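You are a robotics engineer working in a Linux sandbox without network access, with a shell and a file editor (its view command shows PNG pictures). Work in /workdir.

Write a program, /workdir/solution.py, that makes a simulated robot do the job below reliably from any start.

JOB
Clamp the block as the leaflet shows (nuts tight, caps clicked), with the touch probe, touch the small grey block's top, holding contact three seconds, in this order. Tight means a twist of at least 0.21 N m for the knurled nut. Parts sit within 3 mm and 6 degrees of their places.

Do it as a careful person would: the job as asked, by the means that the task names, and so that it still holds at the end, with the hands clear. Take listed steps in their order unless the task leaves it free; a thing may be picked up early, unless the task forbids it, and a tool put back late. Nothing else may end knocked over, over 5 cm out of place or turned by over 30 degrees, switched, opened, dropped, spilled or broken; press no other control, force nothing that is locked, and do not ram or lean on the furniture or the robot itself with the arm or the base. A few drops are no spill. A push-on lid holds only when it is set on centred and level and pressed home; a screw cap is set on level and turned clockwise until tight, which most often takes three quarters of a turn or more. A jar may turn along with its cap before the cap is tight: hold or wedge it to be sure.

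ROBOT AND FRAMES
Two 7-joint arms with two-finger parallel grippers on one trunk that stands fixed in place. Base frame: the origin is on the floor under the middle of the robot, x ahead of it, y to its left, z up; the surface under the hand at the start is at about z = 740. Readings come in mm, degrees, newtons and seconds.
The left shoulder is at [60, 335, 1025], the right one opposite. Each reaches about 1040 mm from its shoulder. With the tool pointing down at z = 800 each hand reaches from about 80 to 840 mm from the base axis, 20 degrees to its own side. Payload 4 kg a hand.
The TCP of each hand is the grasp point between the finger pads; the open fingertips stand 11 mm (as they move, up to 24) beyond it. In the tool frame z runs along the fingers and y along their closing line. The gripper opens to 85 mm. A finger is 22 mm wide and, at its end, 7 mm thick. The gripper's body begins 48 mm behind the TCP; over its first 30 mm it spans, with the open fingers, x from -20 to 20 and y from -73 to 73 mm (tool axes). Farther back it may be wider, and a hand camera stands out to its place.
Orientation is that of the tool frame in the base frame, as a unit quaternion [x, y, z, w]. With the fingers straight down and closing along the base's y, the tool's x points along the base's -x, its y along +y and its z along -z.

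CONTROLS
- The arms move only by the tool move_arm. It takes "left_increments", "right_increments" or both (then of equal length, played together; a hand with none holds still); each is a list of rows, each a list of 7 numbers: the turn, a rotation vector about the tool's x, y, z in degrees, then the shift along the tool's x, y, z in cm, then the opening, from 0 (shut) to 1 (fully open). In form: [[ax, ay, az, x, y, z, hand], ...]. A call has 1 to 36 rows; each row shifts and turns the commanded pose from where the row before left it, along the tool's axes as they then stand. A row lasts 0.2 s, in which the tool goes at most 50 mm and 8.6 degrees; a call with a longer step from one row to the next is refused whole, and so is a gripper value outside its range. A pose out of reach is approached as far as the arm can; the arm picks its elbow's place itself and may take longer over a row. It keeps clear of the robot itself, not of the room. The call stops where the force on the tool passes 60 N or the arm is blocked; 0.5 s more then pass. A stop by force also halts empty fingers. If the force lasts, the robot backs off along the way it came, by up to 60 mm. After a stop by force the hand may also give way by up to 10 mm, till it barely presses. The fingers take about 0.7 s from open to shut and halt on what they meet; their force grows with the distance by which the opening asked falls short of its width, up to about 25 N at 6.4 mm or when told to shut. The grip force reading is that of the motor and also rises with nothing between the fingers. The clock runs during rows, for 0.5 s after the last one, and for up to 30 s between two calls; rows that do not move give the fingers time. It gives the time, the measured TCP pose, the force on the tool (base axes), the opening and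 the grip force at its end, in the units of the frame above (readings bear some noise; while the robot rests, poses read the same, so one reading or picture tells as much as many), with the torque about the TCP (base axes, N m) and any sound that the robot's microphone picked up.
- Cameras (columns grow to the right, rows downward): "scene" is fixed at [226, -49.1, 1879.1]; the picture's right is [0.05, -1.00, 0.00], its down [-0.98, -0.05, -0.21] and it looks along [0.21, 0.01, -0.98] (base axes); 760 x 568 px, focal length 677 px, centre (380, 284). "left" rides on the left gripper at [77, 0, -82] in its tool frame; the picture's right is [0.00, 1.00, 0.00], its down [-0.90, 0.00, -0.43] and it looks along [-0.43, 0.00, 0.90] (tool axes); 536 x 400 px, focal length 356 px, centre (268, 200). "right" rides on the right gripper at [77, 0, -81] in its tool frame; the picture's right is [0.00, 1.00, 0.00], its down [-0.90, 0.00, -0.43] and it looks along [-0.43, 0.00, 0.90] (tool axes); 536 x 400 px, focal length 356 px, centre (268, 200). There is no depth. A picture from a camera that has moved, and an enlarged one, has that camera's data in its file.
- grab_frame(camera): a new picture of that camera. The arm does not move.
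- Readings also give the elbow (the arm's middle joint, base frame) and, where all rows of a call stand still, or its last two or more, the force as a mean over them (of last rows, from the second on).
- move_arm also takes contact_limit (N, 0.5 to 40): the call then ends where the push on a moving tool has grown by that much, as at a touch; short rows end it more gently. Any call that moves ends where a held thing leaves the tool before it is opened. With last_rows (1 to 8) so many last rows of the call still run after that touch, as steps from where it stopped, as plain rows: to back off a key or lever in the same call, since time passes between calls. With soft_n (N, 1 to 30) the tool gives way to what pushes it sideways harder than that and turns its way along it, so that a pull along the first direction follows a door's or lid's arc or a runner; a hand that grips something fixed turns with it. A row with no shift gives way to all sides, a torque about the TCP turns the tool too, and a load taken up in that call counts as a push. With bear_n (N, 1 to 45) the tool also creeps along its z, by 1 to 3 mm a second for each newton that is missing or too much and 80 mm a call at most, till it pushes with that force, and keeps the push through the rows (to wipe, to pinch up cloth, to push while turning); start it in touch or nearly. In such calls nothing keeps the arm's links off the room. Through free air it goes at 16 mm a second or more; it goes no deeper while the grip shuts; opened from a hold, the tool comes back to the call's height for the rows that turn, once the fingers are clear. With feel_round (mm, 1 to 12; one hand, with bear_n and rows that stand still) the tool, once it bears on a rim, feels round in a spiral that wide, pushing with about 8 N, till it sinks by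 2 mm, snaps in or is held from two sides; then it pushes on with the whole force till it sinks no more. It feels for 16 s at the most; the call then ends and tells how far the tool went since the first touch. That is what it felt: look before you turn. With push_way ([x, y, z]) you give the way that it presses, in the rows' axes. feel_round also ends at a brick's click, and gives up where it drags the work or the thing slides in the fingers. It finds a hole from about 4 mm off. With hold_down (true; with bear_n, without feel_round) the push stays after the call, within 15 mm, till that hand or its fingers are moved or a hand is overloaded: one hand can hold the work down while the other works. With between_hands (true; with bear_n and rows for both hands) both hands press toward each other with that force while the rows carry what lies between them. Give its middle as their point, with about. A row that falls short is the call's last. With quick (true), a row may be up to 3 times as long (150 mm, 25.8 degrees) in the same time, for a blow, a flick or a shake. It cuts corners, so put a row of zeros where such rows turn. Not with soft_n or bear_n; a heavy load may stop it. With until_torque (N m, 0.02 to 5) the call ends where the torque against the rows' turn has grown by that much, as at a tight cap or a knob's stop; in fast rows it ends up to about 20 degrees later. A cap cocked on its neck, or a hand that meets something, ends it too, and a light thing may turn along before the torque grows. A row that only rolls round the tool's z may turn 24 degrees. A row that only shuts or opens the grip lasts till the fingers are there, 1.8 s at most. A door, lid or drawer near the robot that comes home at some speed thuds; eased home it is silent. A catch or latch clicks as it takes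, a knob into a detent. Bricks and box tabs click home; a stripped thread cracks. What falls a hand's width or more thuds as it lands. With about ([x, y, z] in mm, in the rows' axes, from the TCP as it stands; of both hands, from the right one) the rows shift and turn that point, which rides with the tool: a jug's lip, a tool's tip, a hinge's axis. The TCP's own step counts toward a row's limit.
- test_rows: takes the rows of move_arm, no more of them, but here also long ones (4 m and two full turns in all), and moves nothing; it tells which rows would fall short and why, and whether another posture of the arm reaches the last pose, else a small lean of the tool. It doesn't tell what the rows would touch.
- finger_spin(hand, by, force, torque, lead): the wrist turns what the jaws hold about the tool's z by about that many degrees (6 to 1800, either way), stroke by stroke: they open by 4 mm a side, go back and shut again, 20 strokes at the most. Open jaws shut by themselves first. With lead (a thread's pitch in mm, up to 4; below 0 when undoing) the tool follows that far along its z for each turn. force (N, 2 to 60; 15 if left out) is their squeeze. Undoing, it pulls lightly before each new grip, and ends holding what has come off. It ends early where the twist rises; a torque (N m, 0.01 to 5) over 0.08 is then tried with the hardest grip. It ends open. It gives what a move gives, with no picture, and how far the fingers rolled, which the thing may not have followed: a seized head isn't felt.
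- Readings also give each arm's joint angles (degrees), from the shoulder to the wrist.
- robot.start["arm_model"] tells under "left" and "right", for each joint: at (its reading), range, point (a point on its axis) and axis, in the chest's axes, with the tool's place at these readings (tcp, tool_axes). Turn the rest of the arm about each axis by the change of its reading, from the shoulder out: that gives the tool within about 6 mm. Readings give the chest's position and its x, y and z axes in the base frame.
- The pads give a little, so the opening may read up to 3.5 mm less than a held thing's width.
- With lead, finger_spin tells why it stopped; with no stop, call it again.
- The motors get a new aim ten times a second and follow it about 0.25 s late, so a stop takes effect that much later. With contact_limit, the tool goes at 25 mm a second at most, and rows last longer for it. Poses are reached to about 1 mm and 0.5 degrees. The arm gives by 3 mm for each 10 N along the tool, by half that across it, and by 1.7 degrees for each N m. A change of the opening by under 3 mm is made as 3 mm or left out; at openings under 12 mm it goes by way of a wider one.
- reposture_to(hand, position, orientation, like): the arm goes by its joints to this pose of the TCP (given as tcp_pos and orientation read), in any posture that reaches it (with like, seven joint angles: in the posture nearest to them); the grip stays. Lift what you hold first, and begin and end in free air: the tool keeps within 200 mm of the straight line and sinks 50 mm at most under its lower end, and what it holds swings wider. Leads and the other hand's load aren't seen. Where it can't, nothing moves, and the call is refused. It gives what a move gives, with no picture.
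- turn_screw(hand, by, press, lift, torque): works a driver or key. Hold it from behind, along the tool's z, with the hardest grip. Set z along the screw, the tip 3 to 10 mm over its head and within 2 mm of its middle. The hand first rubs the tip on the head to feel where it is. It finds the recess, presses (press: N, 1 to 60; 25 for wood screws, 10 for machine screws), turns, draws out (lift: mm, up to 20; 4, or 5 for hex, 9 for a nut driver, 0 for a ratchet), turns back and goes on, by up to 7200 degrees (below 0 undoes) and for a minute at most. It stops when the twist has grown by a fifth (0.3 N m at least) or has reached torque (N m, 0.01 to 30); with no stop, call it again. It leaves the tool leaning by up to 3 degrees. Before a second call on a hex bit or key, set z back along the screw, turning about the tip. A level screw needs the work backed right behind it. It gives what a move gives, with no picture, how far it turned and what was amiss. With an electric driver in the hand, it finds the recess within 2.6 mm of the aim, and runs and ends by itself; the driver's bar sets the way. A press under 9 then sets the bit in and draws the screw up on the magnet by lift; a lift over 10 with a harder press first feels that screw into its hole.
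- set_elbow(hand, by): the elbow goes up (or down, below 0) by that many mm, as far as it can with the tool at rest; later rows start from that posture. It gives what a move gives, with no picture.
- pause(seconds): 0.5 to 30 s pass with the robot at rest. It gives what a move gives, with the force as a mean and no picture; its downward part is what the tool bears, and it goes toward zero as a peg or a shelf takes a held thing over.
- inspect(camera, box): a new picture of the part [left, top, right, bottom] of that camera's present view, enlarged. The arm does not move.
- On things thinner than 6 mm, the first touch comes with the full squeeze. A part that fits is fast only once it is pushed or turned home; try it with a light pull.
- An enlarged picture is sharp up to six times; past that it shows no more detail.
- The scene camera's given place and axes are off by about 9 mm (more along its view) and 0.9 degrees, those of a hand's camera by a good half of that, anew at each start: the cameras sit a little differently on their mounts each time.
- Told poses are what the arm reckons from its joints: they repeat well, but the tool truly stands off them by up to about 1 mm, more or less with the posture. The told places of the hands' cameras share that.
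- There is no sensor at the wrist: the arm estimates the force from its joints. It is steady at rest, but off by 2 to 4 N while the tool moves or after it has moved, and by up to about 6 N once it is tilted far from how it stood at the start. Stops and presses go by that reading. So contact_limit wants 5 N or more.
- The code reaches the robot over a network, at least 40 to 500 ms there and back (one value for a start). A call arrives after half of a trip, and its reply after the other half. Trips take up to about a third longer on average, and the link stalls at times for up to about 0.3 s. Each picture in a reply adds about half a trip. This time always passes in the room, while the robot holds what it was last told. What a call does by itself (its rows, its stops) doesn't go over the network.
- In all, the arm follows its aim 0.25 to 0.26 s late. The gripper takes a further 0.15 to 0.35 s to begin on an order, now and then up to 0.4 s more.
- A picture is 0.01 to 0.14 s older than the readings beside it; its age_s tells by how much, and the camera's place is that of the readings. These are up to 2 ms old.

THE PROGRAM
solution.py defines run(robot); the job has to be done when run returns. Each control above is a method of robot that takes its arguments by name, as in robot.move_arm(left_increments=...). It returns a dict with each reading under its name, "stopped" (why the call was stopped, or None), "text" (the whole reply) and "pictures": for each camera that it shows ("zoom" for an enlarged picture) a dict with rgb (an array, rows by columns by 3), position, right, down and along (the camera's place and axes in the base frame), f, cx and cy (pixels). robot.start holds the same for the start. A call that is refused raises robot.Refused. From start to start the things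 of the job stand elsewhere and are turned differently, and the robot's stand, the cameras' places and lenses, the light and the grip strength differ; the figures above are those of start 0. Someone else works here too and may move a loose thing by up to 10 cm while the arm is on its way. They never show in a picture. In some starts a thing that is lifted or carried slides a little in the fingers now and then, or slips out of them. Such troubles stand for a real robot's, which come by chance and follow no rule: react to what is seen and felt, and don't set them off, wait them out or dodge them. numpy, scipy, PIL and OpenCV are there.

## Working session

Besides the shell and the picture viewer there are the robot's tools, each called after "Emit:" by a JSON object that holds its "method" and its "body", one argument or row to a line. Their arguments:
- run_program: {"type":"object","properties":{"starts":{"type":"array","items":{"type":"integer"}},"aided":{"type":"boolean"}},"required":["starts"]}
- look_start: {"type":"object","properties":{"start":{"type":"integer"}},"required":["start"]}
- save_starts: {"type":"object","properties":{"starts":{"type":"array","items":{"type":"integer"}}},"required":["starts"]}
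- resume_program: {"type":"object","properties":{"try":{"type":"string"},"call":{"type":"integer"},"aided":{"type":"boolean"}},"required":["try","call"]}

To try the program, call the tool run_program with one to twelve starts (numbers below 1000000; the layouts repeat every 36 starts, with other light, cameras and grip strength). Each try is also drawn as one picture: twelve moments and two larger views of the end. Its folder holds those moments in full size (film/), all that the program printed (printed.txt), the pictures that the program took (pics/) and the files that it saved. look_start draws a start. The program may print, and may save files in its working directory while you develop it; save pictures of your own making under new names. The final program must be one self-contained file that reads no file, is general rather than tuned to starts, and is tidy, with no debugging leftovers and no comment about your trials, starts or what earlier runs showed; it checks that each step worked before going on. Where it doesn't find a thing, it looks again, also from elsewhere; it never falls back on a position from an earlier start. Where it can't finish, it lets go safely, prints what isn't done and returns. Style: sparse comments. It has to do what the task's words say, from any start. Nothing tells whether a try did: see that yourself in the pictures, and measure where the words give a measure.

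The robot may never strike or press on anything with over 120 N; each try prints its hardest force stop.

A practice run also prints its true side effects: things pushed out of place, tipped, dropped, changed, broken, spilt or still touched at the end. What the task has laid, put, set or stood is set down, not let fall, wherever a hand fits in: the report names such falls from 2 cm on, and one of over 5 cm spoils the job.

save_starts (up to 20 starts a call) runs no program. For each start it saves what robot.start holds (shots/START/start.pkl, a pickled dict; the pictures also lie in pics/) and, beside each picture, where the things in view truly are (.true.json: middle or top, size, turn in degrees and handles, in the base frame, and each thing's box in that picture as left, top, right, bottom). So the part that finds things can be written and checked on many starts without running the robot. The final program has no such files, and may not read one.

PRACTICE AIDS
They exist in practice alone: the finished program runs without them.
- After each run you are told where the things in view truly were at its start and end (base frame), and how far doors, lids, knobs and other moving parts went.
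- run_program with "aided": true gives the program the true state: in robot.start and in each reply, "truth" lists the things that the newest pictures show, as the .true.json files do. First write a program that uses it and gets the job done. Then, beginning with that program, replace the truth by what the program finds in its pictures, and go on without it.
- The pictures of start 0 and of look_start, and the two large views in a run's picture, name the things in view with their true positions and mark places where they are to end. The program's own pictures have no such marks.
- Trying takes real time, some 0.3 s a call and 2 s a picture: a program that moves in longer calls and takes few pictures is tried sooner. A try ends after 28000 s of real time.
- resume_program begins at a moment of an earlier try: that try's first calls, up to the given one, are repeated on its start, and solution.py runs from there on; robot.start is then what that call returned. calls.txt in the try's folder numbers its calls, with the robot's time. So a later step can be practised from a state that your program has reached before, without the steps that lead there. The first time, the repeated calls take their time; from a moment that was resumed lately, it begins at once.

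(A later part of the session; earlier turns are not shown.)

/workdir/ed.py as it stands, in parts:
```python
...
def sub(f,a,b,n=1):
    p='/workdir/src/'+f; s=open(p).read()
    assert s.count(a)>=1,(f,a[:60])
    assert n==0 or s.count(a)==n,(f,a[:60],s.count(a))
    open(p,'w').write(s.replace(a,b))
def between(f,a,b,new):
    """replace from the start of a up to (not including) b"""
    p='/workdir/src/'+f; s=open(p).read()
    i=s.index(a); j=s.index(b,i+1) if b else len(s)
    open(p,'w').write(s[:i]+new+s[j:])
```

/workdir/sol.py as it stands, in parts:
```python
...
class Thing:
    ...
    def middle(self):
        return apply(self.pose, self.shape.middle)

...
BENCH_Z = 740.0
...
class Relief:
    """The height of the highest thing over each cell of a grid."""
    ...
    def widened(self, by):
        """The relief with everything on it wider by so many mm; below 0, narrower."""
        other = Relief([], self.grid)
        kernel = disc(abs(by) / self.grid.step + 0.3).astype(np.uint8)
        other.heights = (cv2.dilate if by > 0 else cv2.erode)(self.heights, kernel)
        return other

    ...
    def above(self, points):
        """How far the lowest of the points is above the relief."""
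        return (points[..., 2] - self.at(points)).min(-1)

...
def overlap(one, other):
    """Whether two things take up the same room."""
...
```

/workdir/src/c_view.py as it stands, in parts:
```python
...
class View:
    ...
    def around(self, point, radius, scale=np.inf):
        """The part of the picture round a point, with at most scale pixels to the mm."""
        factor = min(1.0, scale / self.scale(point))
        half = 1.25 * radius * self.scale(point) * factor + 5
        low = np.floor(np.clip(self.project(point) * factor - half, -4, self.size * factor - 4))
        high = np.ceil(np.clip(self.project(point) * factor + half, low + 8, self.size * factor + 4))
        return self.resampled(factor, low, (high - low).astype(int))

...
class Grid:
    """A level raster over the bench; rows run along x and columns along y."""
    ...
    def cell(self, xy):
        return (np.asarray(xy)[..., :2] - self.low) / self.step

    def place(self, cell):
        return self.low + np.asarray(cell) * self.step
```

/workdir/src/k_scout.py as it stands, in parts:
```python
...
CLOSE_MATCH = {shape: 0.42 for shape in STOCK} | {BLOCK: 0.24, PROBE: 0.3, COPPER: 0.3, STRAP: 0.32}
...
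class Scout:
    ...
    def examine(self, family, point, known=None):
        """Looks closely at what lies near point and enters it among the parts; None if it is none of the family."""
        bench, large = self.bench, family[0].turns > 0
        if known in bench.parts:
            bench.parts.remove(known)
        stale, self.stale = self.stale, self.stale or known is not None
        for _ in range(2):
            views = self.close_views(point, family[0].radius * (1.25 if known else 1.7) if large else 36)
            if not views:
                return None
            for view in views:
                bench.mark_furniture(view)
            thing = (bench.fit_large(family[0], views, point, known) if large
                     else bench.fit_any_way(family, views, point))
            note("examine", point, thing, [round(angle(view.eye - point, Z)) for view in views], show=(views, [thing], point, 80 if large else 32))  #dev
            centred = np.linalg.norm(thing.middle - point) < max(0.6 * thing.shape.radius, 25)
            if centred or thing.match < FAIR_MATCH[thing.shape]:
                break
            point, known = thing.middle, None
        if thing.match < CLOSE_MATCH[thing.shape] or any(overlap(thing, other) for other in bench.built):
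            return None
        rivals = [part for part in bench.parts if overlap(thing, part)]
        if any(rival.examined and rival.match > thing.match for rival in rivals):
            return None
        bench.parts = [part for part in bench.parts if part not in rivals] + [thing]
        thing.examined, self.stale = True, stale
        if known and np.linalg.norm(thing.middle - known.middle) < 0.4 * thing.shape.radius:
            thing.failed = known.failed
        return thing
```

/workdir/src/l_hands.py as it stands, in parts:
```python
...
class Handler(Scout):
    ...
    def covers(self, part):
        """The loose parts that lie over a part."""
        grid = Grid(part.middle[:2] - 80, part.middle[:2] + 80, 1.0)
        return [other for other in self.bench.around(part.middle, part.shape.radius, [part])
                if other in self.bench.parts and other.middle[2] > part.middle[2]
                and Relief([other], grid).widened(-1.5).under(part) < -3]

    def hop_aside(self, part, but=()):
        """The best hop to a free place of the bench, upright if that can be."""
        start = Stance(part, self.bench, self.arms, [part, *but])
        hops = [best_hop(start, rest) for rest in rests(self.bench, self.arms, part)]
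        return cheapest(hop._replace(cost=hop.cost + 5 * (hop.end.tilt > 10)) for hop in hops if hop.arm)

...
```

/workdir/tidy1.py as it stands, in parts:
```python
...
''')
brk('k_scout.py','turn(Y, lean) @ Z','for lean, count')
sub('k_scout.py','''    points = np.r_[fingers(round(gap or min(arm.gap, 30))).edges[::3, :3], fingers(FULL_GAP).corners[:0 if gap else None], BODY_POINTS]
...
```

```bash
cd /workdir && sed -n 1,30p runs/031_start728/log.txt | cut -c1-420; sed -n 116,126p runs/031_start728/log.txt | cut -c1-300; sed -n 280,325p runs/031_start728/log.txt | cut -c1-300; ls runs/031_start728/n | head -50
```

```text
49 84/69/8 plate [645.81 -20.68 758.  ] 0.04356454995624334 [1.33 0.13 0.46] 
49 84/107/23 survey [<plate [594.5, -238.4, 747.0] t0 h90 m0.46>, <probe [706.5, -161.4, 768.6] t77 h65 m0.52>, <clamp [774.7, -166.4, 749.9] t0 h-98 m0.71>, <clamp [390.5, -46.6, 746.0] t0 h-162 m0.85>, <washer [664.5, 196.4, 767.1] t0 h-59 m0.82>, <washer [664.6, 150.2, 767.1] t0 h-95 m0.82>, <post [807.1, -20.6, 753.4] t0 h173 m0.83>, <bush [625.8, 133.9, 763.8] t0 h105 m0.81>, <bush [583.6, 337.2, 745.8] t0 h-55 
55 111/153/40 examine [ 723.81 -186.68  775.  ] <block [728.3, -206.4, 770.9] t0 h92 m0.28> [37, 36, 36] [n001]
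62 143/176/41 examine [585.81 116.32 754.  ] <post [586.9, 120.2, 751.2] t55 h-90 m0.75> [37, 36, 36] [n002]
68 150/184/42 examine [477.81 206.32 747.  ] <cap [478.6, 206.2, 748.1] t0 h-33 m0.70> [36, 37, 36] [n003]
74 160/192/43 examine [501.81  56.32 747.  ] <cap [501.5, 55.2, 748.1] t0 h-4 m0.71> [36, 37, 37] [n004]
81 175/203/44 examine [ 594.5  -238.35  747.  ] <plate [595.6, -239.5, 754.8] t0 h90 m0.63> [36, 38, 37] [n005]
81 175/204/45 == checkpoint 81 
81 175/207/47 hop 10.5 right grip 0 c0.0 <block [728.3, -206.4, 770.9] t0 h92 m0.28> (c0.5 yaw92 tilt0 open31 rise0.0) -> <block [445.8, -195.3, 771.0] t0 h0 m1.00> (c0.0 yaw0 tilt0 open31 rise0.0) 
83 184/212/48 sight <block [728.5, -206.5, 770.9] t0 h92 m0.46> [ 0.27 -0.12 -0.  ] [n006]
85 188/214/48 down None [ 0.03  0.25 -0.71] [0.7 0.4 1.1] 
86 190/215/48 shut 20.1 20 [-0.07  0.25 -0.41] [0.2 0.1 2.1] 
90 197/224/48 load 0.3 0.3 [-0.1  -0.02 -0.02] [-0.02 -0.08 -0.02] 20.1 [n007]
92 201/227/48 set down None [-0.36  0.19  0.26] [ 0.9 -0.3 -5. ] 
95 205/231/48 hop 15.5 right grip 90 c0.0 <probe [706.5, -161.4, 768.6] t77 h65 m0.52> (c0.5 yaw65 tilt12 open37 rise0.0) -> <probe [410.8, 59.7, 752.7] t90 h45 m1.00> (c0.0 yaw45 tilt0 open37 rise0.0) 
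97 209/234/49 sight <probe [705.9, -160.8, 768.6] t77 h66 m-0.43> [-0.55  0.58 -0.  ] [n008]
103 218/248/55 examine [ 706.49 -161.4   768.58] <probe [657.0, -214.5, 794.8] t39 h178 m-0.09> [37, 36, 36] [n009]
103 218/248/55 MISHAP touch probe: not where it was  
Setback: touch probe: not where it was
148 291/296/58 leads [<probe [494.7, -175.2, 760.2] t89 h-25 m0.46>] [] [n010]
155 306/310/64 examine [ 494.66 -175.19  760.21] <probe [494.2, -174.8, 759.0] t90 h-25 m0.52> [36, 38, 37] [n011]
155 306/310/64 search [<clamp [774.7, -166.4, 749.9] t0 h-98 m0.64>, <clamp [390.5, -46.6, 746.0] t0 h-162 m0.78>, <washer [664.5, 196.4, 767.1] t0 h-59 m0.75>, <washer [664.6, 150.2, 767.1] t0 h-95 m0.78>, <post [807.1, -20.6, 753.4] t0 h173 m0.76>, <bush [625.8, 133.9, 763.8] t0 h105 m0.72>, <bush [583.6, 337.2, 745.8] t0 h-55 m0.69>, <nut [755.6, 214.4, 748.1] t0 h82 m0.69>, <pin [748.4, 145.5, 760.5] t0 h-151 m0.
155 306/312/66 hop 11.1 left grip 14 c0.0 <nut [717.9, 39.0, 766.1] t0 h78 m0.75> (c0.4 yaw-29 tilt15 open42 rise0.0) -> <nut [490.8, -15.3, 748.0] t0 h0 m1.00> (c0.8 yaw-90 tilt14 open42 rise0.0) 
158 320/319/66 sight <nut [717.7, 39.0, 766.1] t0 h77 m0.68> [-0.14 -0.04  0.  ] [n012]
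160 324/321/66 down None [-0.37  0.32 -0.71] [-1.6  1.   1. ] 
161 325/321/66 shut 30.0 30.4 [-0.37  0.22 -0.21] [-1.5  1.1  1.3] 
165 331/327/66 load 0.55 0.55 [-0.34  0.1   0.16] [-0.    0.25 -0.  ] 30.0 [n013]
167 335/329/66 set down None [-0.46  0.48  0.35] [-0.2  1.5 -1. ] 
170 339/333/68 hop 10.7 left grip 14 c0.0 <pin [786.6, 284.9, 760.5] t0 h-122 m0.57> (c0.4 yaw0 tilt15 open27 rise0.0) -> <pin [680.8, 14.3, 763.5] t0 h0 m1.00> (c0.4 yaw-30 tilt14 open27 rise0.0) 
172 344/336/68 sight <pin [786.7, 284.9, 760.5] t0 h-122 m0.55> [0.12 0.01 0.  ] [n014]
322 573/564/81 feed None [ 0.87 -0.53 -0.26] [ 1.   0.3 -1.7] 
327 578/569/81 confirm <plate [646.3, -20.9, 760.3] t0 h89 m0.73> [ 0.48 -0.24 -0.67] True [n036]
327 578/569/81 == checkpoint 327 
327 578/569/81 hop 10.3 right grip 0 c0.0 <block [445.8, -195.3, 771.0] t0 h0 m0.35> (c0.0 yaw0 tilt0 open31 rise0.0) -> <block [645.8, -20.7, 795.0] t0 h90 m1.00> (c0.3 yaw90 tilt0 open31 rise0.0) 
329 582/572/82 sight <block [445.8, -195.3, 771.0] t0 h0 m0.51> [-0.05  0.01 -0.  ] [n037]
331 586/574/82 down None [ 1.21 -0.09  0.16] [1.1 0.3 0.3] 
332 587/575/82 shut 20.1 20 [1.21 0.11 0.26] [1.7 0.5 0.4] 
334 590/578/82    >> heard: thud 
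337 594/582/82 load 0.49 0.49 [ 0.39 -0.15 -0.08] [ 0.03  0.19 -0.07] 20.1 [n038]
338 594/583/82 built [(' pin', 0.23), (' pin', 0.29), (' pin', 0.08), (' pin', 0.35), ('bush', 0.65), ('bush', -0.64), ('late', -0.29)] 
338 594/583/82 plate error [0.21 0.45 0.21] 
653 1426/1288/104 confirm <cap [645.6, 49.1, 814.8] t0 h-55 m0.38> [-0.2  -0.22  0.65] True [n075]
653 1426/1288/104 == checkpoint 653 
654 1428/1289/104 hop 15.0 right grip 0 c0.8 <cap [501.5, 55.2, 748.1] t0 h-4 m0.60> (c0.2 yaw45 tilt0 open27 rise0.0) -> <cap [645.9, -90.7, 814.2] t0 h0 m1.00> (c2.0 yaw29 tilt0 open23 rise0.0) 
655 1431/1290/104 off track left (np.float64(6.623456495549811), np.float64(0.49753799547736305)) ["left joints allow a turn about the tool's z of: [160.0, -250.0]", 'chest position: [-0.1, -0.0, 1024.8]', 'chest axes: [[1.0, 0.0001, 0.0], [-0.0001, 1.0, 0.0], [0.0, 0.0, 1.0]]'] [-13.1, 14.8, 10.6, 
658 1436/1294/104 sight <cap [502.1, 55.4, 748.1] t0 h36 m0.62> [ 0.53  0.21 -0.  ] [n076]
660 1440/1296/104 down None [-0.4   0.03 -0.03] [1.5 0.1 0.8] 
661 1442/1297/104 shut 0.0 16 [-0.4   0.13  0.17] [1.5 0.2 0.8] 
669 1454/1305/106 examine [501.53  55.17 748.06] <cap [537.3, 61.9, 787.5] t42 h-178 m-0.61> [37, 36, 36] [n077]
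669 1454/1305/106 MISHAP spatter cap: the fingers did not close on it  
Setback: spatter cap: the fingers did not close on it
714 1518/1355/107 gone <probe [494.2, -174.8, 759.0] t90 h-25 m-0.42> 
714 1518/1358/109 leads [<probe [489.1, -137.3, 756.8] t85 h-58 m0.54>] [(1.03, ' bush', [469.0, -28.0, 747.0]), (0.56, ' bush', [757.0, 401.0, 747.0]), (0.55, ' bush', [784.0, 401.0, 747.0]), (0.49, ' bush', [379.0, -418.0, 747.0]), (0.47, ' bush', [643.0, -418.0, 747.0]), (0.46, ' bush', [388.0, -
721 1534/1368/110 examine [ 489.05 -137.26  756.8 ] <probe [489.4, -136.8, 756.0] t84 h-56 m0.57> [36, 37, 37] [n079]
727 1542/1374/111 examine [468.81 -27.68 747.  ] <cap [470.0, -26.6, 748.1] t0 h39 m0.71> [37, 38, 36] [n080]
727 1542/1375/112 search [<probe [489.4, -136.8, 756.0] t84 h-56 m0.57>, <cap [470.0, -26.6, 748.1] t0 h39 m0.71>] {} 
727 1542/1375/112 hop 13.0 right grip 0 c0.8 <cap [470.0, -26.6, 748.1] t0 h39 m0.71> (c0.2 yaw29 tilt0 open27 rise0.0) -> <cap [645.9, -90.7, 814.2] t0 h0 m1.00> (c2.0 yaw29 tilt0 open23 rise0.0) 
729 1547/1377/112 sight <cap [469.8, -26.5, 748.1] t0 h53 m0.63> [-0.2   0.15 -0.  ] [n081]
731 1550/1379/112 down None [-0.15  0.76  0.26] [ 0.   1.  -1.3] 
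732 1552/1380/112 shut 16.0 16 [-0.05  0.66  0.16] [ 0.1  1.  -1.1] 
737 1558/1385/112 load 0.64 0.64 [-0.16  0.33  0.03] [-0.   -0.07 -0.  ] 16.0 [n082]
738 1558/1386/112 built [(' pin', 0.58), (' pin', 0.51), (' pin', 0.31), (' pin', 0.67), ('bush', 0.03), ('bush', 0.29), ('late', 0.43), ('lock', 0.45), ('post', 0.0), ('post', 0.24), ('lamp', 0.56), ('lamp', 0.42), ('sher', 0.0), ('sher', 0.26), (' nut', 0.0), (' nut', 0.69), (' cap', 0.0)] 
738 1558/1386/112 plate error [-0.19  0.27  0.37] 
740 1562/1389/112 feed None [-0.01  0.11  6.46] [0.4 1.7 0.5] 
741 1563/1389/112 feed None [-0.21 -0.09  2.96] [0.6 1.4 0.3] 
742 1565/1391/112 feed None [ 0.39 -0.19  1.96] [0.8 1.4 5.2] 
743 1567/1393/112    >> heard: snap 
743 1567/1393/112 press [645.77 -90.4  833.36] [-3.7 -0.5 12.4] 
747 1571/1395/112 confirm <cap [645.7, -90.3, 815.2] t0 h80 m0.45> [-0.18  0.35  0.98] True [n083]
747 1571/1395/112 == checkpoint 747 
748 1572/1396/113 hop 18.1 right grip 45 c0.5 <probe [489.4, -136.8, 756.0] t84 h-56 m0.57> (c4.0 yaw123 tilt39 open37 rise0.0) -> <probe [645.8, -20.7, 887.2] t0 h0 m1.00> (c3.6 yaw-75 tilt45 open37 rise0.0) 
749 1577/1398/113 off track right (np.float64(7.67987773002594), np.float64(0.24056570875357247)) ["right joints allow a turn about the tool's z of: [330.0, -110.0]", 'chest position: [-0.1, -0.0, 1024.8]', 'chest axes: [[1.0, 0.0, 0.0], [0.0, 1.0, 0.0], [0.0, 0.0, 1.0]]'] [-24.8, 62.5, -53.4, 85.0,
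751 1578/1399/113 sight <probe [489.0, -136.9, 756.0] t84 h-57 m0.60> [-0.4  -0.11  0.  ] [n084]
753 1582/1401/113 down None [0.23 0.22 0.84] [ 3.5 -2.1  1.5] 
754 1584/1402/113 shut 25.8 25.4 [0.13 0.22 0.84] [ 3.3 -2.   1.6] 
759 1594/1410/113 load 0.55 0.55 [1.54 0.02 0.12] [-84.89   0.03 -84.82] 25.8 [n085]
760 1594/1411/113 built [(' pin', 0.68), (' pin', 0.0), (' pin', 0.65), (' pin', 0.0), ('bush', 0.0), ('bush', 0.0), ('late', 0.31), ('lock', 0.35), ('post', -0.03), ('post', 0.0), ('lamp', 0.25), ('lamp', 0.0), ('sher', -0.16), ('sher', 0.0), (' nut', 0.34), (' nut', 0.0), (' cap', 0.29), (' cap', 
760 1594/1411/113 plate error [ 0.44  0.25 -0.12] 
763 1603/1416/113 touch [-0.31  0.35 -0.57] 1.7 [ 2.6 -2.1  4.3] 
778 1620/1437/113 held [-0.41  0.35 -0.47] 1.7 [np.float64(8.4), np.float64(8.3), np.float64(8.3), np.float64(8.7)] [n086]
781 1628/1444/113 load 0.51 0.51 [-0.39 -0.06 -0.06] [-77.8   -0.09 -77.76] 25.8 [n087]
783 1632/1447/113 set down None [-0.25  0.08  0.74] [ 3.1 -1.6  3. ] 
792 1644/1457/114 examine [ 489.44 -136.79  755.98] <probe [490.3, -137.5, 756.0] t85 h-56 m0.59> [37, 37, 36] [n088]
792 1644/1457/114 == checkpoint 792 
792 1644/1457/114 == checkpoint 792 
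001.jpg
001.pkl
002.jpg
002.pkl
003.jpg
003.pkl
004.jpg
004.pkl
005.jpg
005.pkl
006.jpg
006.pkl
007.jpg
007.pkl
008.jpg
008.pkl
009.jpg
009.pkl
010.jpg
010.pkl
011.jpg
011.pkl
012.jpg
012.pkl
013.jpg
013.pkl
014.jpg
014.pkl
015.jpg
015.pkl
016.jpg
016.pkl
017.jpg
017.pkl
018.jpg
018.pkl
019.jpg
019.pkl
020.jpg
020.pkl
021.jpg
021.pkl
022.jpg
022.pkl
023.jpg
023.pkl
024.jpg
024.pkl
025.jpg
025.pkl
```

View /workdir/runs/031_start728/film.png

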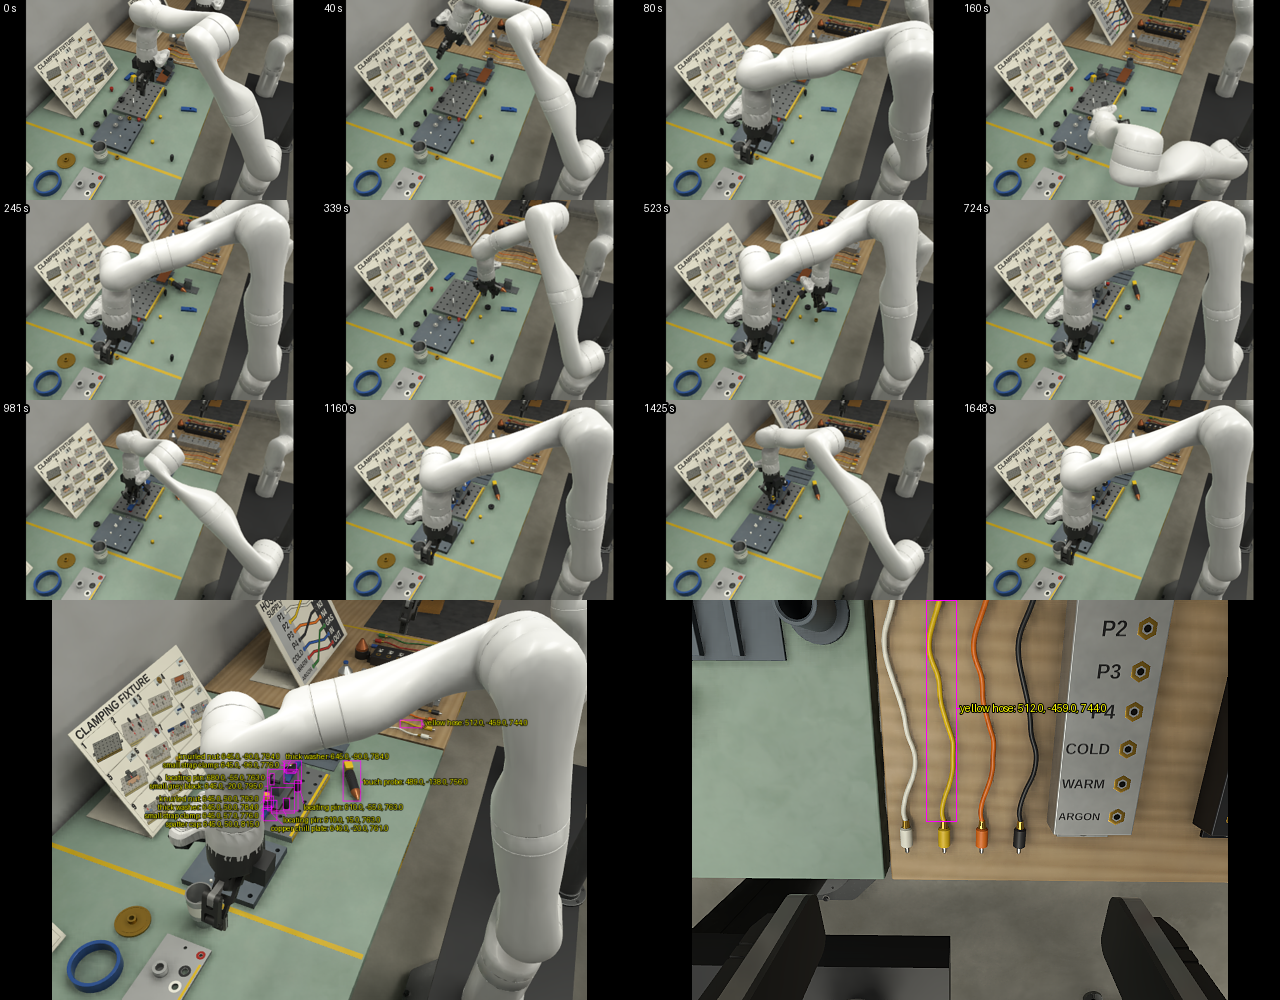

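```bash
cd /workdir && python3 -c "
from PIL import Image
ims=[Image.open(f'runs/031_start728/n/{k:03d}.jpg') for k in (11,37,79)]
w=max(i.width for i in ims);h=sum(i.height for i in ims)
o=Image.new('RGB',(w,h));y=0
for i in ims:o.paste(i,(0,y));y+=i.height
o.thumbnail((1300,1300));o.save('v/b.png');print(o.size)"; cat src/c_zrelief.py; sed -n 1,80p src/b_shapes.py
```

```text
(1200, 900)


class Relief:
    """The height of the highest thing over each cell of a grid."""

    def __init__(self, things, grid):
        self.grid, self.heights = grid, np.full(grid.shape, BENCH_Z, np.float32)
        for thing in things:
            for piece in thing.shape.solids:
                self.add(piece, thing.pose)

    def add(self, piece, where):
        corners = apply(where, piece.corners)
        cells = self.grid.cell(corners)
        low = np.maximum(np.floor(cells.min(0)).astype(int), 0)
        high = np.minimum(np.ceil(cells.max(0)).astype(int) + 1, self.grid.shape)
        if np.any(high <= low):
            return
        inside = np.zeros(high - low, np.uint8)
        cv2.fillConvexPoly(inside, cv2.convexHull(np.round((cells - low)[:, ::-1] * 16).astype(np.int32)), 1, shift=4)
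        x, y = (self.grid.low[k] + np.arange(low[k], high[k]) * self.grid.step for k in (0, 1))
        top = np.full(inside.shape, corners[:, 2].max())
        for a, b, c, d in piece.planes @ inverse(where):
            if c > 0.15:
                top = np.minimum(top, (-d - a * x[:, None] - b * y) / c)
        patch = self.heights[low[0]:high[0], low[1]:high[1]]
        np.maximum(patch, top, out=patch, where=inside > 0)

    def drill(self, holes):
        for hole in holes:
            column, row = np.round(self.grid.cell(hole[:3, 3])[::-1] * 16).astype(int)
            cv2.circle(self.heights, (column, row), int(16 * HOLE_RADIUS / self.grid.step), BENCH_Z, -1, shift=4)
        return self

    def widened(self, by):
        """The relief with everything on it wider by so many mm; below 0, narrower."""
        other = Relief([], self.grid)
        kernel = disc(abs(by) / self.grid.step + 0.3).astype(np.uint8)
        other.heights = (cv2.dilate if by > 0 else cv2.erode)(self.heights, kernel)
        return other

    def at(self, points):
        rows, columns = (np.clip(((points[..., k] - self.grid.low[k]) / self.grid.step + 0.5).astype(int),
                                 0, self.grid.shape[k] - 1) for k in (0, 1))
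        return self.heights[rows, columns]

    def above(self, points):
        """How far the lowest of the points is above the relief."""
        return (points[..., 2] - self.at(points)).min(-1)

    def under(self, thing):
        """How far a thing would have to sink to rest on the relief."""
        return self.above(apply(thing.pose, thing.shape.edges[:, :3]))


# ---------------------------------------------------------------- shapes

class Piece:
    """A convex solid of one colour."""

    def __init__(self, colour, corners):
        self.colour, self.corners = colour, corners
        self.hull = ConvexHull(corners)
        self.planes = np.unique(self.hull.equations.round(5), axis=0)

    def edge_samples(self, spacing):
        """Rows of point, direction, the normals on both sides and length."""
        rows = []
        for i, neighbours in enumerate(self.hull.neighbors):
            for k, j in enumerate(neighbours):
                one, other = self.hull.equations[[i, j], :3]
                if j > i and one @ other < 0.9999:
                    a, b = self.corners[np.delete(self.hull.simplices[i], k)]
                    length = np.linalg.norm(b - a)
                    count = max(1, round(length / spacing))
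                    rows += [np.r_[a + (b - a) * (n + 0.5) / count, (b - a) / length, one, other, length / count]
                             for n in range(count)]
        return np.array(rows)

    def face_samples(self, spacing):
        """Rows of point and normal, spread evenly over the surface."""
        a, b, c = self.corners[self.hull.simplices].transpose(1, 0, 2)
        total = np.cumsum(np.linalg.norm(np.cross(b - a, c - a), axis=1) / 2)
        face = np.searchsorted(total, np.arange(spacing ** 2 / 2, total[-1], spacing ** 2))
        shares = np.arange(1, len(face) + 1)[:, None] * [0.7549, 0.5698] % 1
        shares = np.where(shares.sum(1, keepdims=True) > 1, 1 - shares, shares)
        points = a[face] + shares[:, :1] * (b - a)[face] + shares[:, 1:] * (c - a)[face]
        return np.c_[points, self.hull.equations[face, :3]]

    def blocks(self, points, eye):
        """Which of the lines from points to eye pass through the piece."""
        outside = points @ self.planes[:, :3].T + self.planes[:, 3] + 0.02
        rate = (eye - points) @ self.planes[:, :3].T + 1e-9
        share = -outside / rate
        return np.where(rate < 0, share, 0).max(1) < np.where(rate > 0, share, 1).min(1)


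def lathe(colour, *profile, at=(0, 0, 0), sides=24):
    """A round piece from pairs of height and radius."""
    return Piece(colour, np.concatenate([circle(sides) * radius + Z * z + at for z, radius in profile]))


def box(colour, x, y, z):
    return Piece(colour, np.array(list(itertools.product(x, y, z)), float))


def prism(colour, section, y):
    """A piece whose section in x and z is drawn out along y."""
    return Piece(colour, np.array([(x, side, z) for x, z in section for side in y], float))


def mouth(z, radius, at=(0, 0, 0)):
    """The opening of a bore, as a film on the face at height z."""
    return lathe(None, (z - 0.06, radius), (z + 0.06, radius), at=at, sides=16)


class Shape:
    """A kind of thing, as it stands when it is assembled; turns is its symmetry about z (0 if round)."""

    def __init__(self, name, pieces, turns=0, spacing=3.0):
        self.name, self.pieces, self.turns, self.spacing = name, pieces, turns, spacing
        self.solids = [piece for piece in pieces if piece.colour]
        self.corners = np.concatenate([piece.corners for piece in self.solids])
        self.middle = (self.corners.min(0) + self.corners.max(0)) / 2
        self.radius = np.linalg.norm(self.corners - self.middle, axis=1).max()
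        self.height = self.corners[:, 2].max()
        self.colours = list(dict.fromkeys(piece.colour for piece in self.solids))

    @cached_property
    def edges(self):
        return np.concatenate([piece.edge_samples(self.spacing) for piece in self.pieces])

    @cached_property
```

View /workdir/v/b.png

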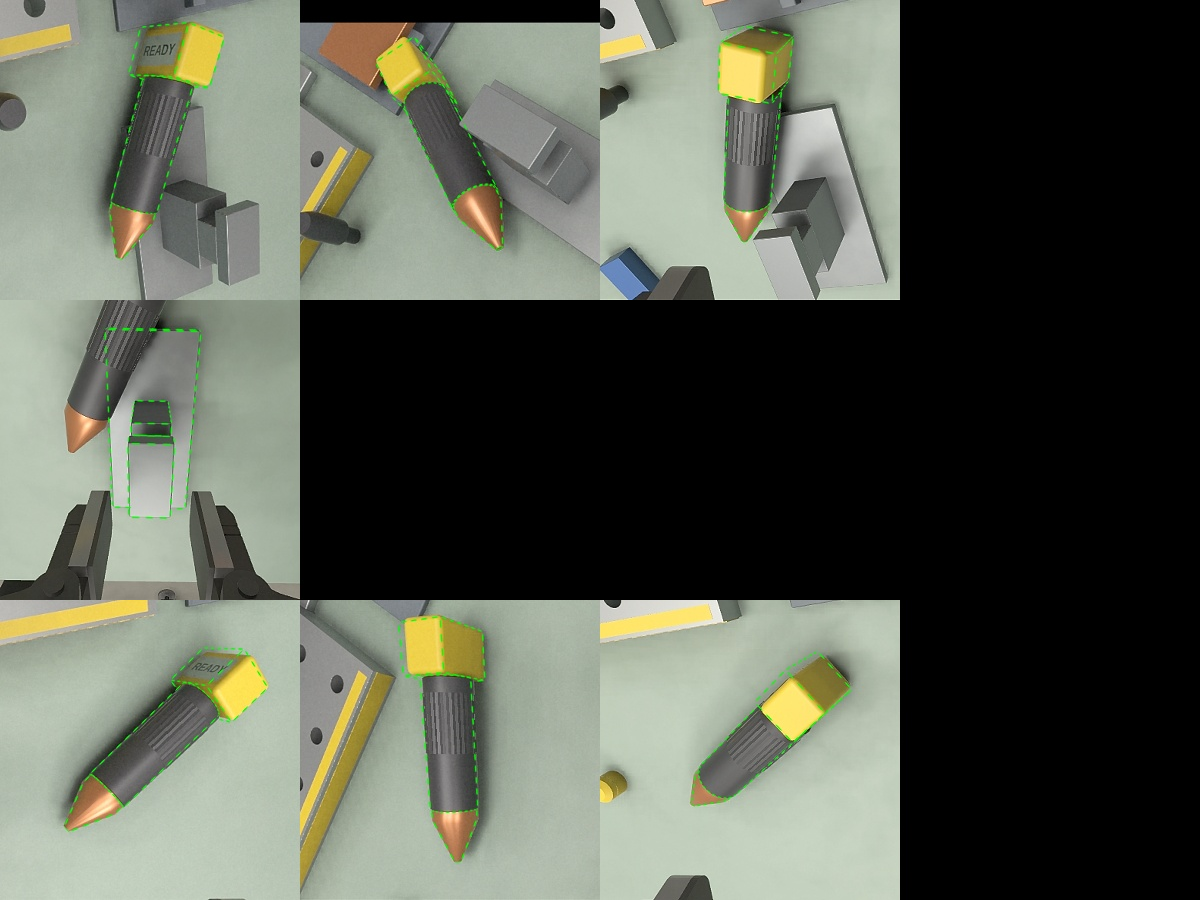

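```bash
cd /workdir && python3 -c "
from PIL import Image
ims=[Image.open(f'runs/031_start728/n/{k:03d}.jpg') for k in (1,6,7)]
w=max(i.width for i in ims);h=sum(i.height for i in ims)
o=Image.new('RGB',(w,h));y=0
for i in ims:o.paste(i,(0,y));y+=i.height
o.thumbnail((1300,1300));o.save('v/b.png');print(o.size)"; sed -n 80,190p src/b_shapes.py; cat rig.py | head -80
```

```text
(1200, 900)
    @cached_property
    def faces(self):
        rows = [piece.face_samples(1.3 * self.spacing) for piece in self.solids]
        return np.concatenate([np.c_[r, np.full(len(r), self.colours.index(piece.colour))]
                               for r, piece in zip(rows, self.solids)])

    def distance(self, points):
        """About how far points are outside the shape; below 0 inside."""
        return np.min([(points @ piece.planes[:, :3].T + piece.planes[:, 3]).max(1) for piece in self.solids], 0)

    def blocks(self, points, eye):
        return np.any([piece.blocks(points, eye) for piece in self.pieces], 0)

    def seen_from(self, eye):
        """The edge samples that an eye sees, each with a weight, and the face samples."""
        sight = eye - self.edges[:, :3]
        one, other = self.edges[:, 6:9], self.edges[:, 9:12]
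        fronts = (np.sum(sight * one, 1) > 0).astype(int) + (np.sum(sight * other, 1) > 0)
        bend = 1 - np.sum(one * other, 1)
        edges = np.c_[self.edges, np.where(fronts == 1, 1, np.minimum(bend, 0.8))]
        edges = edges[((fronts == 1) | ((fronts == 2) & (bend > 0.2))) & (edges[:, 12] > 0.3)]
        faces = self.faces[np.sum((eye - self.faces[:, :3]) * self.faces[:, 3:6], 1) > 0]
        if len(self.pieces) > 1:
            clear = ~self.blocks(np.r_[edges[:, :3], faces[:, :3]], eye)
            edges, faces = edges[clear[:len(edges)]], faces[clear[len(edges):]]
        return edges, faces

    @lru_cache(maxsize=20000)
    def seen_along(self, direction):
        """As seen_from, for a rounded direction."""
        return self.seen_from(self.middle + 400 * unit(np.array(direction) + [0.01, 0.02, 0.03]))


class Thing:
    """A shape at a pose; match (up to 1) and score tell how well the pictures bear it out.

    failed lists the arms and closing lines that did not get hold of it.
    """

    def __init__(self, shape, where):
        self.shape, self.pose, self.match, self.score = shape, where, 1.0, 0.0
        self.examined, self.failed = False, []

    @cached_property
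    def middle(self):
        return apply(self.pose, self.shape.middle)

    @property
    def corners(self):
        return apply(self.pose, self.shape.corners)

    @property
    def tilt(self):
        return angle(self.pose[:3, 2], Z)

    def moved(self, by):
        thing = Thing(self.shape, shifted(self.pose, by))
        thing.match, thing.score = self.match, self.score
        return thing

    def distance(self, point):
        return self.shape.distance(apply(inverse(self.pose), point)[None])[0]

    def blocks(self, points, eye):
        back = inverse(self.pose)
        return self.shape.blocks(apply(back, points), apply(back, eye))


BENCH_Z = 740.0
PLATE_THICKNESS = 18.0
PITCH = 35.0
HOLE_RADIUS = 5.3
HOLES = np.array([(i * PITCH, j * PITCH, 0) for i in range(-2, 3) for j in range(-3, 4) if (i, abs(j)) != (0, 2)])
STUD_HEIGHT = 58.0
STEM_LENGTH = 15.0
RACK_HOLES = [(-73, y, 0) for y in (-69, -23, 23, 69)] + [(-27, y, 0) for y in (-69, -23)]
RACK_PEGS = [(21, y, 0) for y in (-69, -23, 23, 69)] + [(-27, y, 0) for y in (23, 69)]

PLATE = Shape("fixture plate", [box("steel", (-90, 90), (-125, 125), (-PLATE_THICKNESS, 0)),
                                box("steel", (-12, 12), (-147, 147), (-PLATE_THICKNESS, -10))], 2, 12)
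HOLE = Shape("hole", [lathe("black", (-0.1, HOLE_RADIUS), (0, HOLE_RADIUS), sides=12)])
STUD = Shape("stud", [lathe("steel", (0, 4), (STUD_HEIGHT - 0.9, 4), (STUD_HEIGHT, 3.1), sides=16)], 0, 4)
RACK = Shape("parts rack", [box("grey", (-88, 88), (-86, 86), (0, 18))]
             + [mouth(18, HOLE_RADIUS, at) for at in RACK_HOLES], 1, 12)
PEG = Shape("peg", [lathe("steel", (0, 3.5), (16, 3.5), sides=8)])
BOSS = Shape("boss", [lathe("steel", (0, 7.5), (7, 7.5), sides=12)])
RAILS = Shape("rail rack", [box("grey", (-72, 72), (-64, 64), (0, 4))]
              + [box("grey", (-68, 68), (y - 3.5, y + 3.5), (4, 12)) for y in (-20, 20)], 2, 10)
HOLDER = Shape("probe holder", [lathe("grey", (0, 30), (6.5, 30)), lathe("grey", (6.5, 19), (54, 19)),
                                mouth(54, 14)], 0, 7)
CAN = Shape("can", [lathe("pale", (0, 28), (96, 28)), mouth(96, 24)], 0, 7)

PIN = Shape("locating pin", [lathe("black", (0, 4), (1.1, 5), (STEM_LENGTH, 5)),
                             lathe("black", (STEM_LENGTH, 8), (35, 8), (41, 6))])
POST = Shape("heel post", [lathe("red", (0, 3.7), (1.3, 5), (STEM_LENGTH, 5)),
                           lathe("red", (STEM_LENGTH, 9), (15.5, 9.5), (26.2, 9.5), (26.7, 9))])
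BUSH = Shape("brass bush", [lathe("brass", (0, 8.3), (0.5, 8.8), (10.9, 8.8), (11.4, 8.3)),
                            mouth(0, 5), mouth(11.4, 5)])
WASHER = Shape("washer", [lathe("steel", (0, 10.9), (0.4, 11.3), (3.6, 11.3), (4, 10.9)), mouth(0, 5), mouth(4, 5)])
NUT = Shape("knurled nut", [lathe("black", (0, 8.7), (6, 8.7)), lathe("black", (6, 15.2), (15.4, 15.2), (16, 14.6)),
                            mouth(0, 5.1), mouth(16, 5.1)], 0, 4)
CAP = Shape("spatter cap", [lathe("yellow", (0, 8), (13, 8), (16, 5)), mouth(0, 6)])
STRAP = Shape("strap clamp", [prism("blue", [(-46, 0), (-46, 11.8), (14, 11.8), (32, 3.8), (32, 0)], (-11, 11)),
                              mouth(0, 4.9), mouth(11.8, 4.9)], 1, 5)
COPPER = Shape("copper plate", [box("copper", (-60, 60), (-26, 26), (0, 6))], 2, 7)
BLOCK = Shape("grey block", [box("grey", (-60, 60), (-25.8, 25.8), (0, 6)), box("grey", (-20, 20), (-10, 10), (6, 40)),
                             box("grey", (-13.4, 13.4), (-7.3, 7.3), (40, 54)),
                             box("grey", (-20, 20), (-10, 10), (54, 62))], 2, 7)
PROBE = Shape("touch probe", [lathe("copper", (0, 1.8), (24.5, 12), (30, 12)), lathe("black", (30, 12.7), (98, 12.7)),
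                              box("yellow", (-12.6, 12.6), (-16.6, 16.6), (98, 122.4))], 2, 6)
"""dev harness: logging, pictures, checkpoints"""
import os; os.environ['OPENBLAS_NUM_THREADS']='1'
import sys,time,pickle,io,traceback
import sol
from sol import *
from dev import draw
from tile import tile
cv2.setNumThreads(1)
np.set_printoptions(precision=2,suppress=True,linewidth=200)
SH={v.name:v for v in vars(sol).values() if isinstance(v,Shape)}
Thing.__repr__=lambda t:'<%s %s t%d h%d m%.2f>'%(t.shape.name.split()[-1],np.round(t.middle,1).tolist(),t.tilt,heading(t.pose[:3,0] if t.shape.turns and t.shape is not PROBE else t.pose[:3,2]),t.match)
def hoprepr(h):
    if h.arm is None: return 'NO_HOP'
    f=lambda o:'(c%.1f yaw%d tilt%d open%.0f rise%.1f)'%(o.cost,heading(o.tool[:3,0]),angle(o.tool[:3,2],-Z),o.opening,o.rise)
    return '%.1f %s grip %d c%.1f %s %s -> %s %s'%(h.cost,h.arm.side,angle(h.grip.tool[:3,2],-Z),h.grip.cost,h.start,f(h.pick),h.end,f(h.place))
Hop.__repr__=hoprepr
class Spy:
    def __init__(s,robot,n=0): s._r=robot; s.start=robot.start; s.Refused=robot.Refused; s.n=n; s.t=0; s.truth={}
    def __getattr__(s,name):
        def call(**kw):
            s.n+=1; o=getattr(s._r,name)(**kw); s.t=o.get('time',s.t)
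            if 'truth' in o: s.truth=o['truth']['things'] if isinstance(o['truth'],dict) else o['truth']
            for l in o['text'].splitlines():
                if 'sound' in l.lower() or 'heard' in l.lower(): note('   >>',l)
            return o
        return call
R=None; T0=time.time(); NP=[0]
def pack(v):
    w=View.__new__(View); w.__dict__.update({k:x for k,x in v.__dict__.items() if k not in('light','contrast','tones')})
    w.free=w.free.astype(np.uint8); w.plain=w.plain.astype(np.float16); return w
def unpack(v):
    v.free=v.free.astype(np.float32); v.plain=v.plain.astype(np.float32); return v
def note(*a,show=None):
    tag=''
    if show:
        views,things,pt,r=show; NP[0]+=1; tag='[n%03d]'%NP[0]; os.makedirs('n',exist_ok=True)
        tile([draw(v,things,crop=None if pt is None else (pt,r,300)) for v in views],'n/%03d.jpg'%NP[0],4)
        dump(([pack(v) for v in views],things,pt,a[0]),'n/%03d.pkl'%NP[0])
    print('%d %.0f/%.0f/%.0f'%(R.n,R.t,time.time()-T0,time.process_time()) if R else '',*a,tag,flush=True)
sol.note=note
class P(pickle.Pickler):
    def persistent_id(s,o):
        if isinstance(o,Shape) and SH.get(o.name) is o: return o.name
        if isinstance(o,Spy): return 'robot'
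class U(pickle.Unpickler):
    def persistent_load(s,k): return R if k=='robot' else SH[k]
def dump(o,f):
    with open(f,'wb') as h: P(h).dump(o)
def load(f): return U(open(f,'rb')).load()
def begin(robot,n=0):
    global R
    R=Spy(robot,n); sys.stdout=open('log.txt','w'); return R
def checkpoint(job,extra=None):
    dump((job,extra),'c%d.pkl'%R.n); note('== checkpoint',R.n)
sol.checkpoint=checkpoint
def restore(robot,run,n):
    begin(robot,n); return load('/workdir/runs/%s/c%d.pkl'%(run,n))
```

View /workdir/v/b.png

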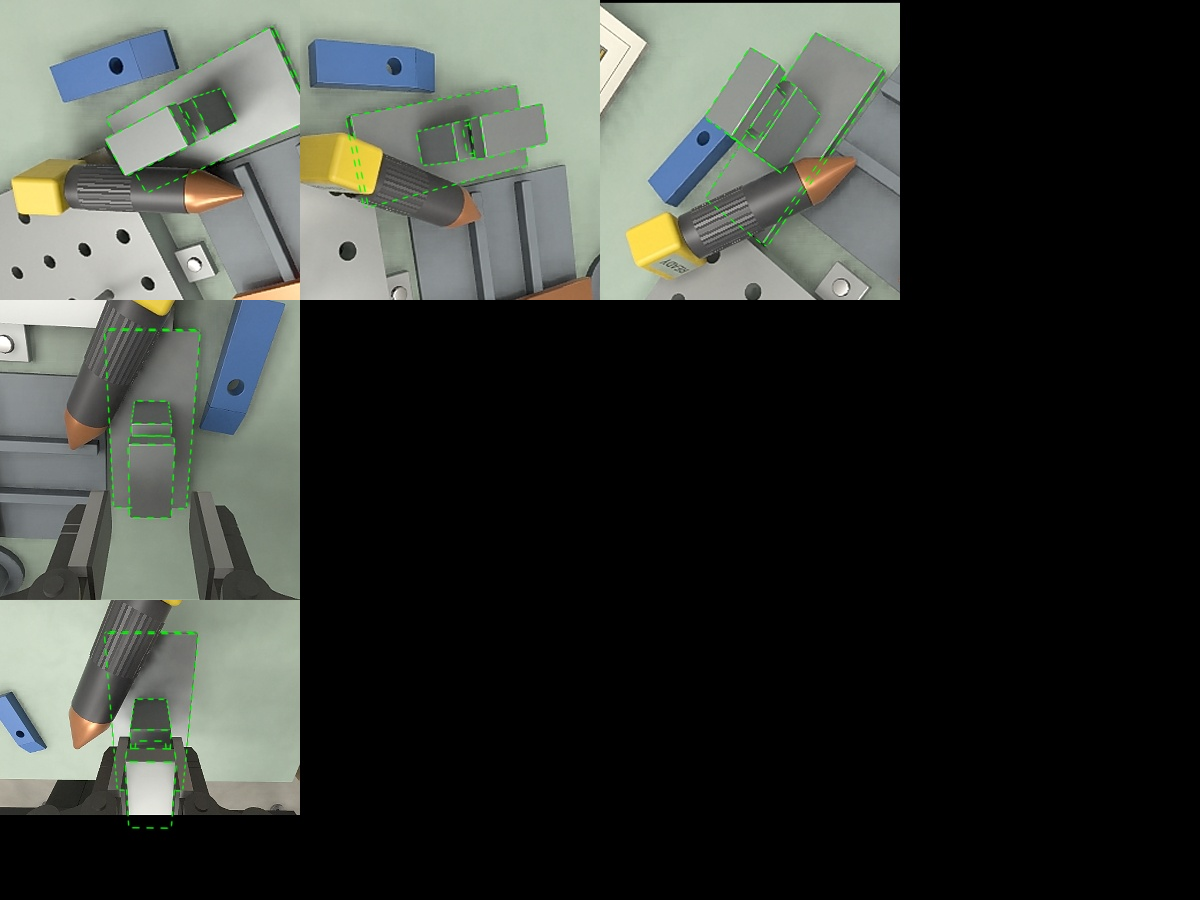

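```bash
cd /workdir && cp -r src bak/src_1040 && grep -n "class Grid" -A22 src/*.py | cut -d: -f2- | head -30; cat ed.py; grep -n "covers" src/*.py
```

```text
186:class Grid:
src/c_view.py-187-    """A level raster over the bench; rows run along x and columns along y."""
src/c_view.py-188-

src/c_view.py-190-        self.low, self.step = np.array(low, float), step
src/c_view.py-191-        self.shape = tuple(np.ceil((np.array(high) - self.low) / step).astype(int))
src/c_view.py-192-

src/c_view.py-194-        cells = np.stack(np.indices(self.shape), -1)
src/c_view.py-195-        return np.concatenate([self.low + cells * self.step, np.full(self.shape + (1,), z)], -1)
src/c_view.py-196-

2] - self.low) / self.step
src/c_view.py-199-

src/c_view.py-201-        return self.low + np.asarray(cell) * self.step
import sys
def sub(f,a,b,n=1):
    p='/workdir/src/'+f; s=open(p).read()
    assert s.count(a)>=1,(f,a[:60])
    assert n==0 or s.count(a)==n,(f,a[:60],s.count(a))
    open(p,'w').write(s.replace(a,b))
def between(f,a,b,new):
    """replace from the start of a up to (not including) b"""
    p='/workdir/src/'+f; s=open(p).read()
    i=s.index(a); j=s.index(b,i+1) if b else len(s)
    open(p,'w').write(s[:i]+new+s[j:])
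src/i_bench.py:114:        covers, self.parts = self.parts, []
src/i_bench.py:120:            for part in covers:
src/l_hands.py:161:    def covers(self, part):
src/l_hands.py:189:        for cover in self.covers(part):
src/l_hands.py:191:        if self.covers(part):
src/l_hands.py:195:                if other in self.bench.parts and not self.covers(other)]
src/l_hands.py:227:        for part in sorted((part for part in parts if not self.covers(part)), key=lambda part: part.tilt):
```

```bash
cd /workdir && sed -n 184,202p src/c_view.py && cat > e1.py <<'EOF'
from ed import *
between('l_hands.py','    def covers(self, part):','    def hop_aside','''    def covers(self, part):
        """The loose parts that are the higher ones where they overlap a part, seen from above."""
        grid = Grid(part.middle[:2] - 80, part.middle[:2] + 80, 1.0)

        def lies_over(other):
            own, others = (Relief([thing], grid).widened(-1).heights for thing in (part, other))
            shared = np.minimum(own, others) > BENCH_Z
            return np.sum(shared & (others > own)) > 0.6 * shared.sum() + 2
        return [other for other in self.bench.around(part.middle, part.shape.radius, [part])
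                if other in self.bench.parts and lies_over(other)]

''')
sub('k_scout.py','''        if thing.match < CLOSE_MATCH[thing.shape] or any(overlap(thing, other) for other in bench.built):
''','''        least = CLOSE_MATCH[thing.shape] + 0.1 * (not bench.area.has(thing.middle))
        if thing.match < least or any(overlap(thing, other) for other in bench.built):
''')
sub('c_view.py','''    def place(self, cell):
''','''    def has(self, point):
        return np.all((self.cell(point) >= 0) & (self.cell(point) < self.shape))

    def place(self, cell):
''')
EOF
python3 e1.py && python3 build.py && python3 lint.py; ls runs | wc -l; ls runs/*/c*.pkl | wc -l; cat t41.py | head -30
```

```text
class Grid:
    """A level raster over the bench; rows run along x and columns along y."""

    def __init__(self, low, high, step):
        self.low, self.step = np.array(low, float), step
        self.shape = tuple(np.ceil((np.array(high) - self.low) / step).astype(int))

    def points(self, z):
        cells = np.stack(np.indices(self.shape), -1)
        return np.concatenate([self.low + cells * self.step, np.full(self.shape + (1,), z)], -1)

    def cell(self, xy):
        return (np.asarray(xy)[..., :2] - self.low) / self.step

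    def place(self, cell):
        return self.low + np.asarray(cell) * self.step
2547 lines; >120: 0 max 120
[]
137
1143
"""planner Monte Carlo: a round part lies far out"""
from t31 import *
import t31
def far(k):
    rng=np.random.default_rng(k)
    shapes=[PIN,POST,BUSH,WASHER,NUT,CAP]; shape=shapes[k%6]
    run=rng.choice(['021_start20','021_start82','021_start88','021_start89','023_start240','023_start201'])
    cs=sorted(glob.glob(f'runs/{run}/c*.pkl'),key=lambda f:int(f.split('/c')[-1][:-4]))
    order=[PIN]*4+[BUSH]*2+[COPPER,BLOCK]+[POST]*2+[STRAP]*2+[WASHER]*2+[NUT]*2+[CAP]*2+[PROBE]
    job,_=load(cs[rng.choice([i for i,s in enumerate(order) if s is shape])]); job.__class__=Sim; job.log=[]; job.done=False; B=job.bench
    ps=[p for p in B.parts if p.shape is shape]
    if not ps or job.open_steps()[0][0].shape is not shape: return None
    B.parts=[p for p in B.parts if p is not ps[0]]
    for p in ps[1:]: p.__class__=Other
    for _ in range(900):
        at=B.plate[:2,3]+(rng.uniform(150,420),rng.uniform(-380,520))
        rot=turn(Z,rng.random()*360)@WAYS[shape][rng.integers(len(WAYS[shape]))]
        t=resting(shape,at,rot); rel=B.relief(t.middle,60,1.0)
        if abs(rel.under(t))<0.3 and (at[0]>B.plate[0,3]+230 or rng.random()<0.15) and not any(abs(at[1]-b.pose[1,3])<b.shape.pieces[0].corners[:,1].max() and at[0]>b.pose[0,3] for b in B.boards): break
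    else: return None
    B.parts.append(t); return job,t,run
for k in (range(seed,seed+N) if N else map(int,only)):
    c=far(k)
    if not c: continue
    job,t,run=c; t0=time.process_time(); r=attempt(job,t)
    print(k,r,len(job.log),'%.0fs'%(time.process_time()-t0),t,(t.middle-job.bench.plate[:3,3]).round()[:2],run,'PINCH'*any('PINCH' in l for l in job.log),'DRAG'*any('DRAG' in l for l in job.log),flush=True)
```

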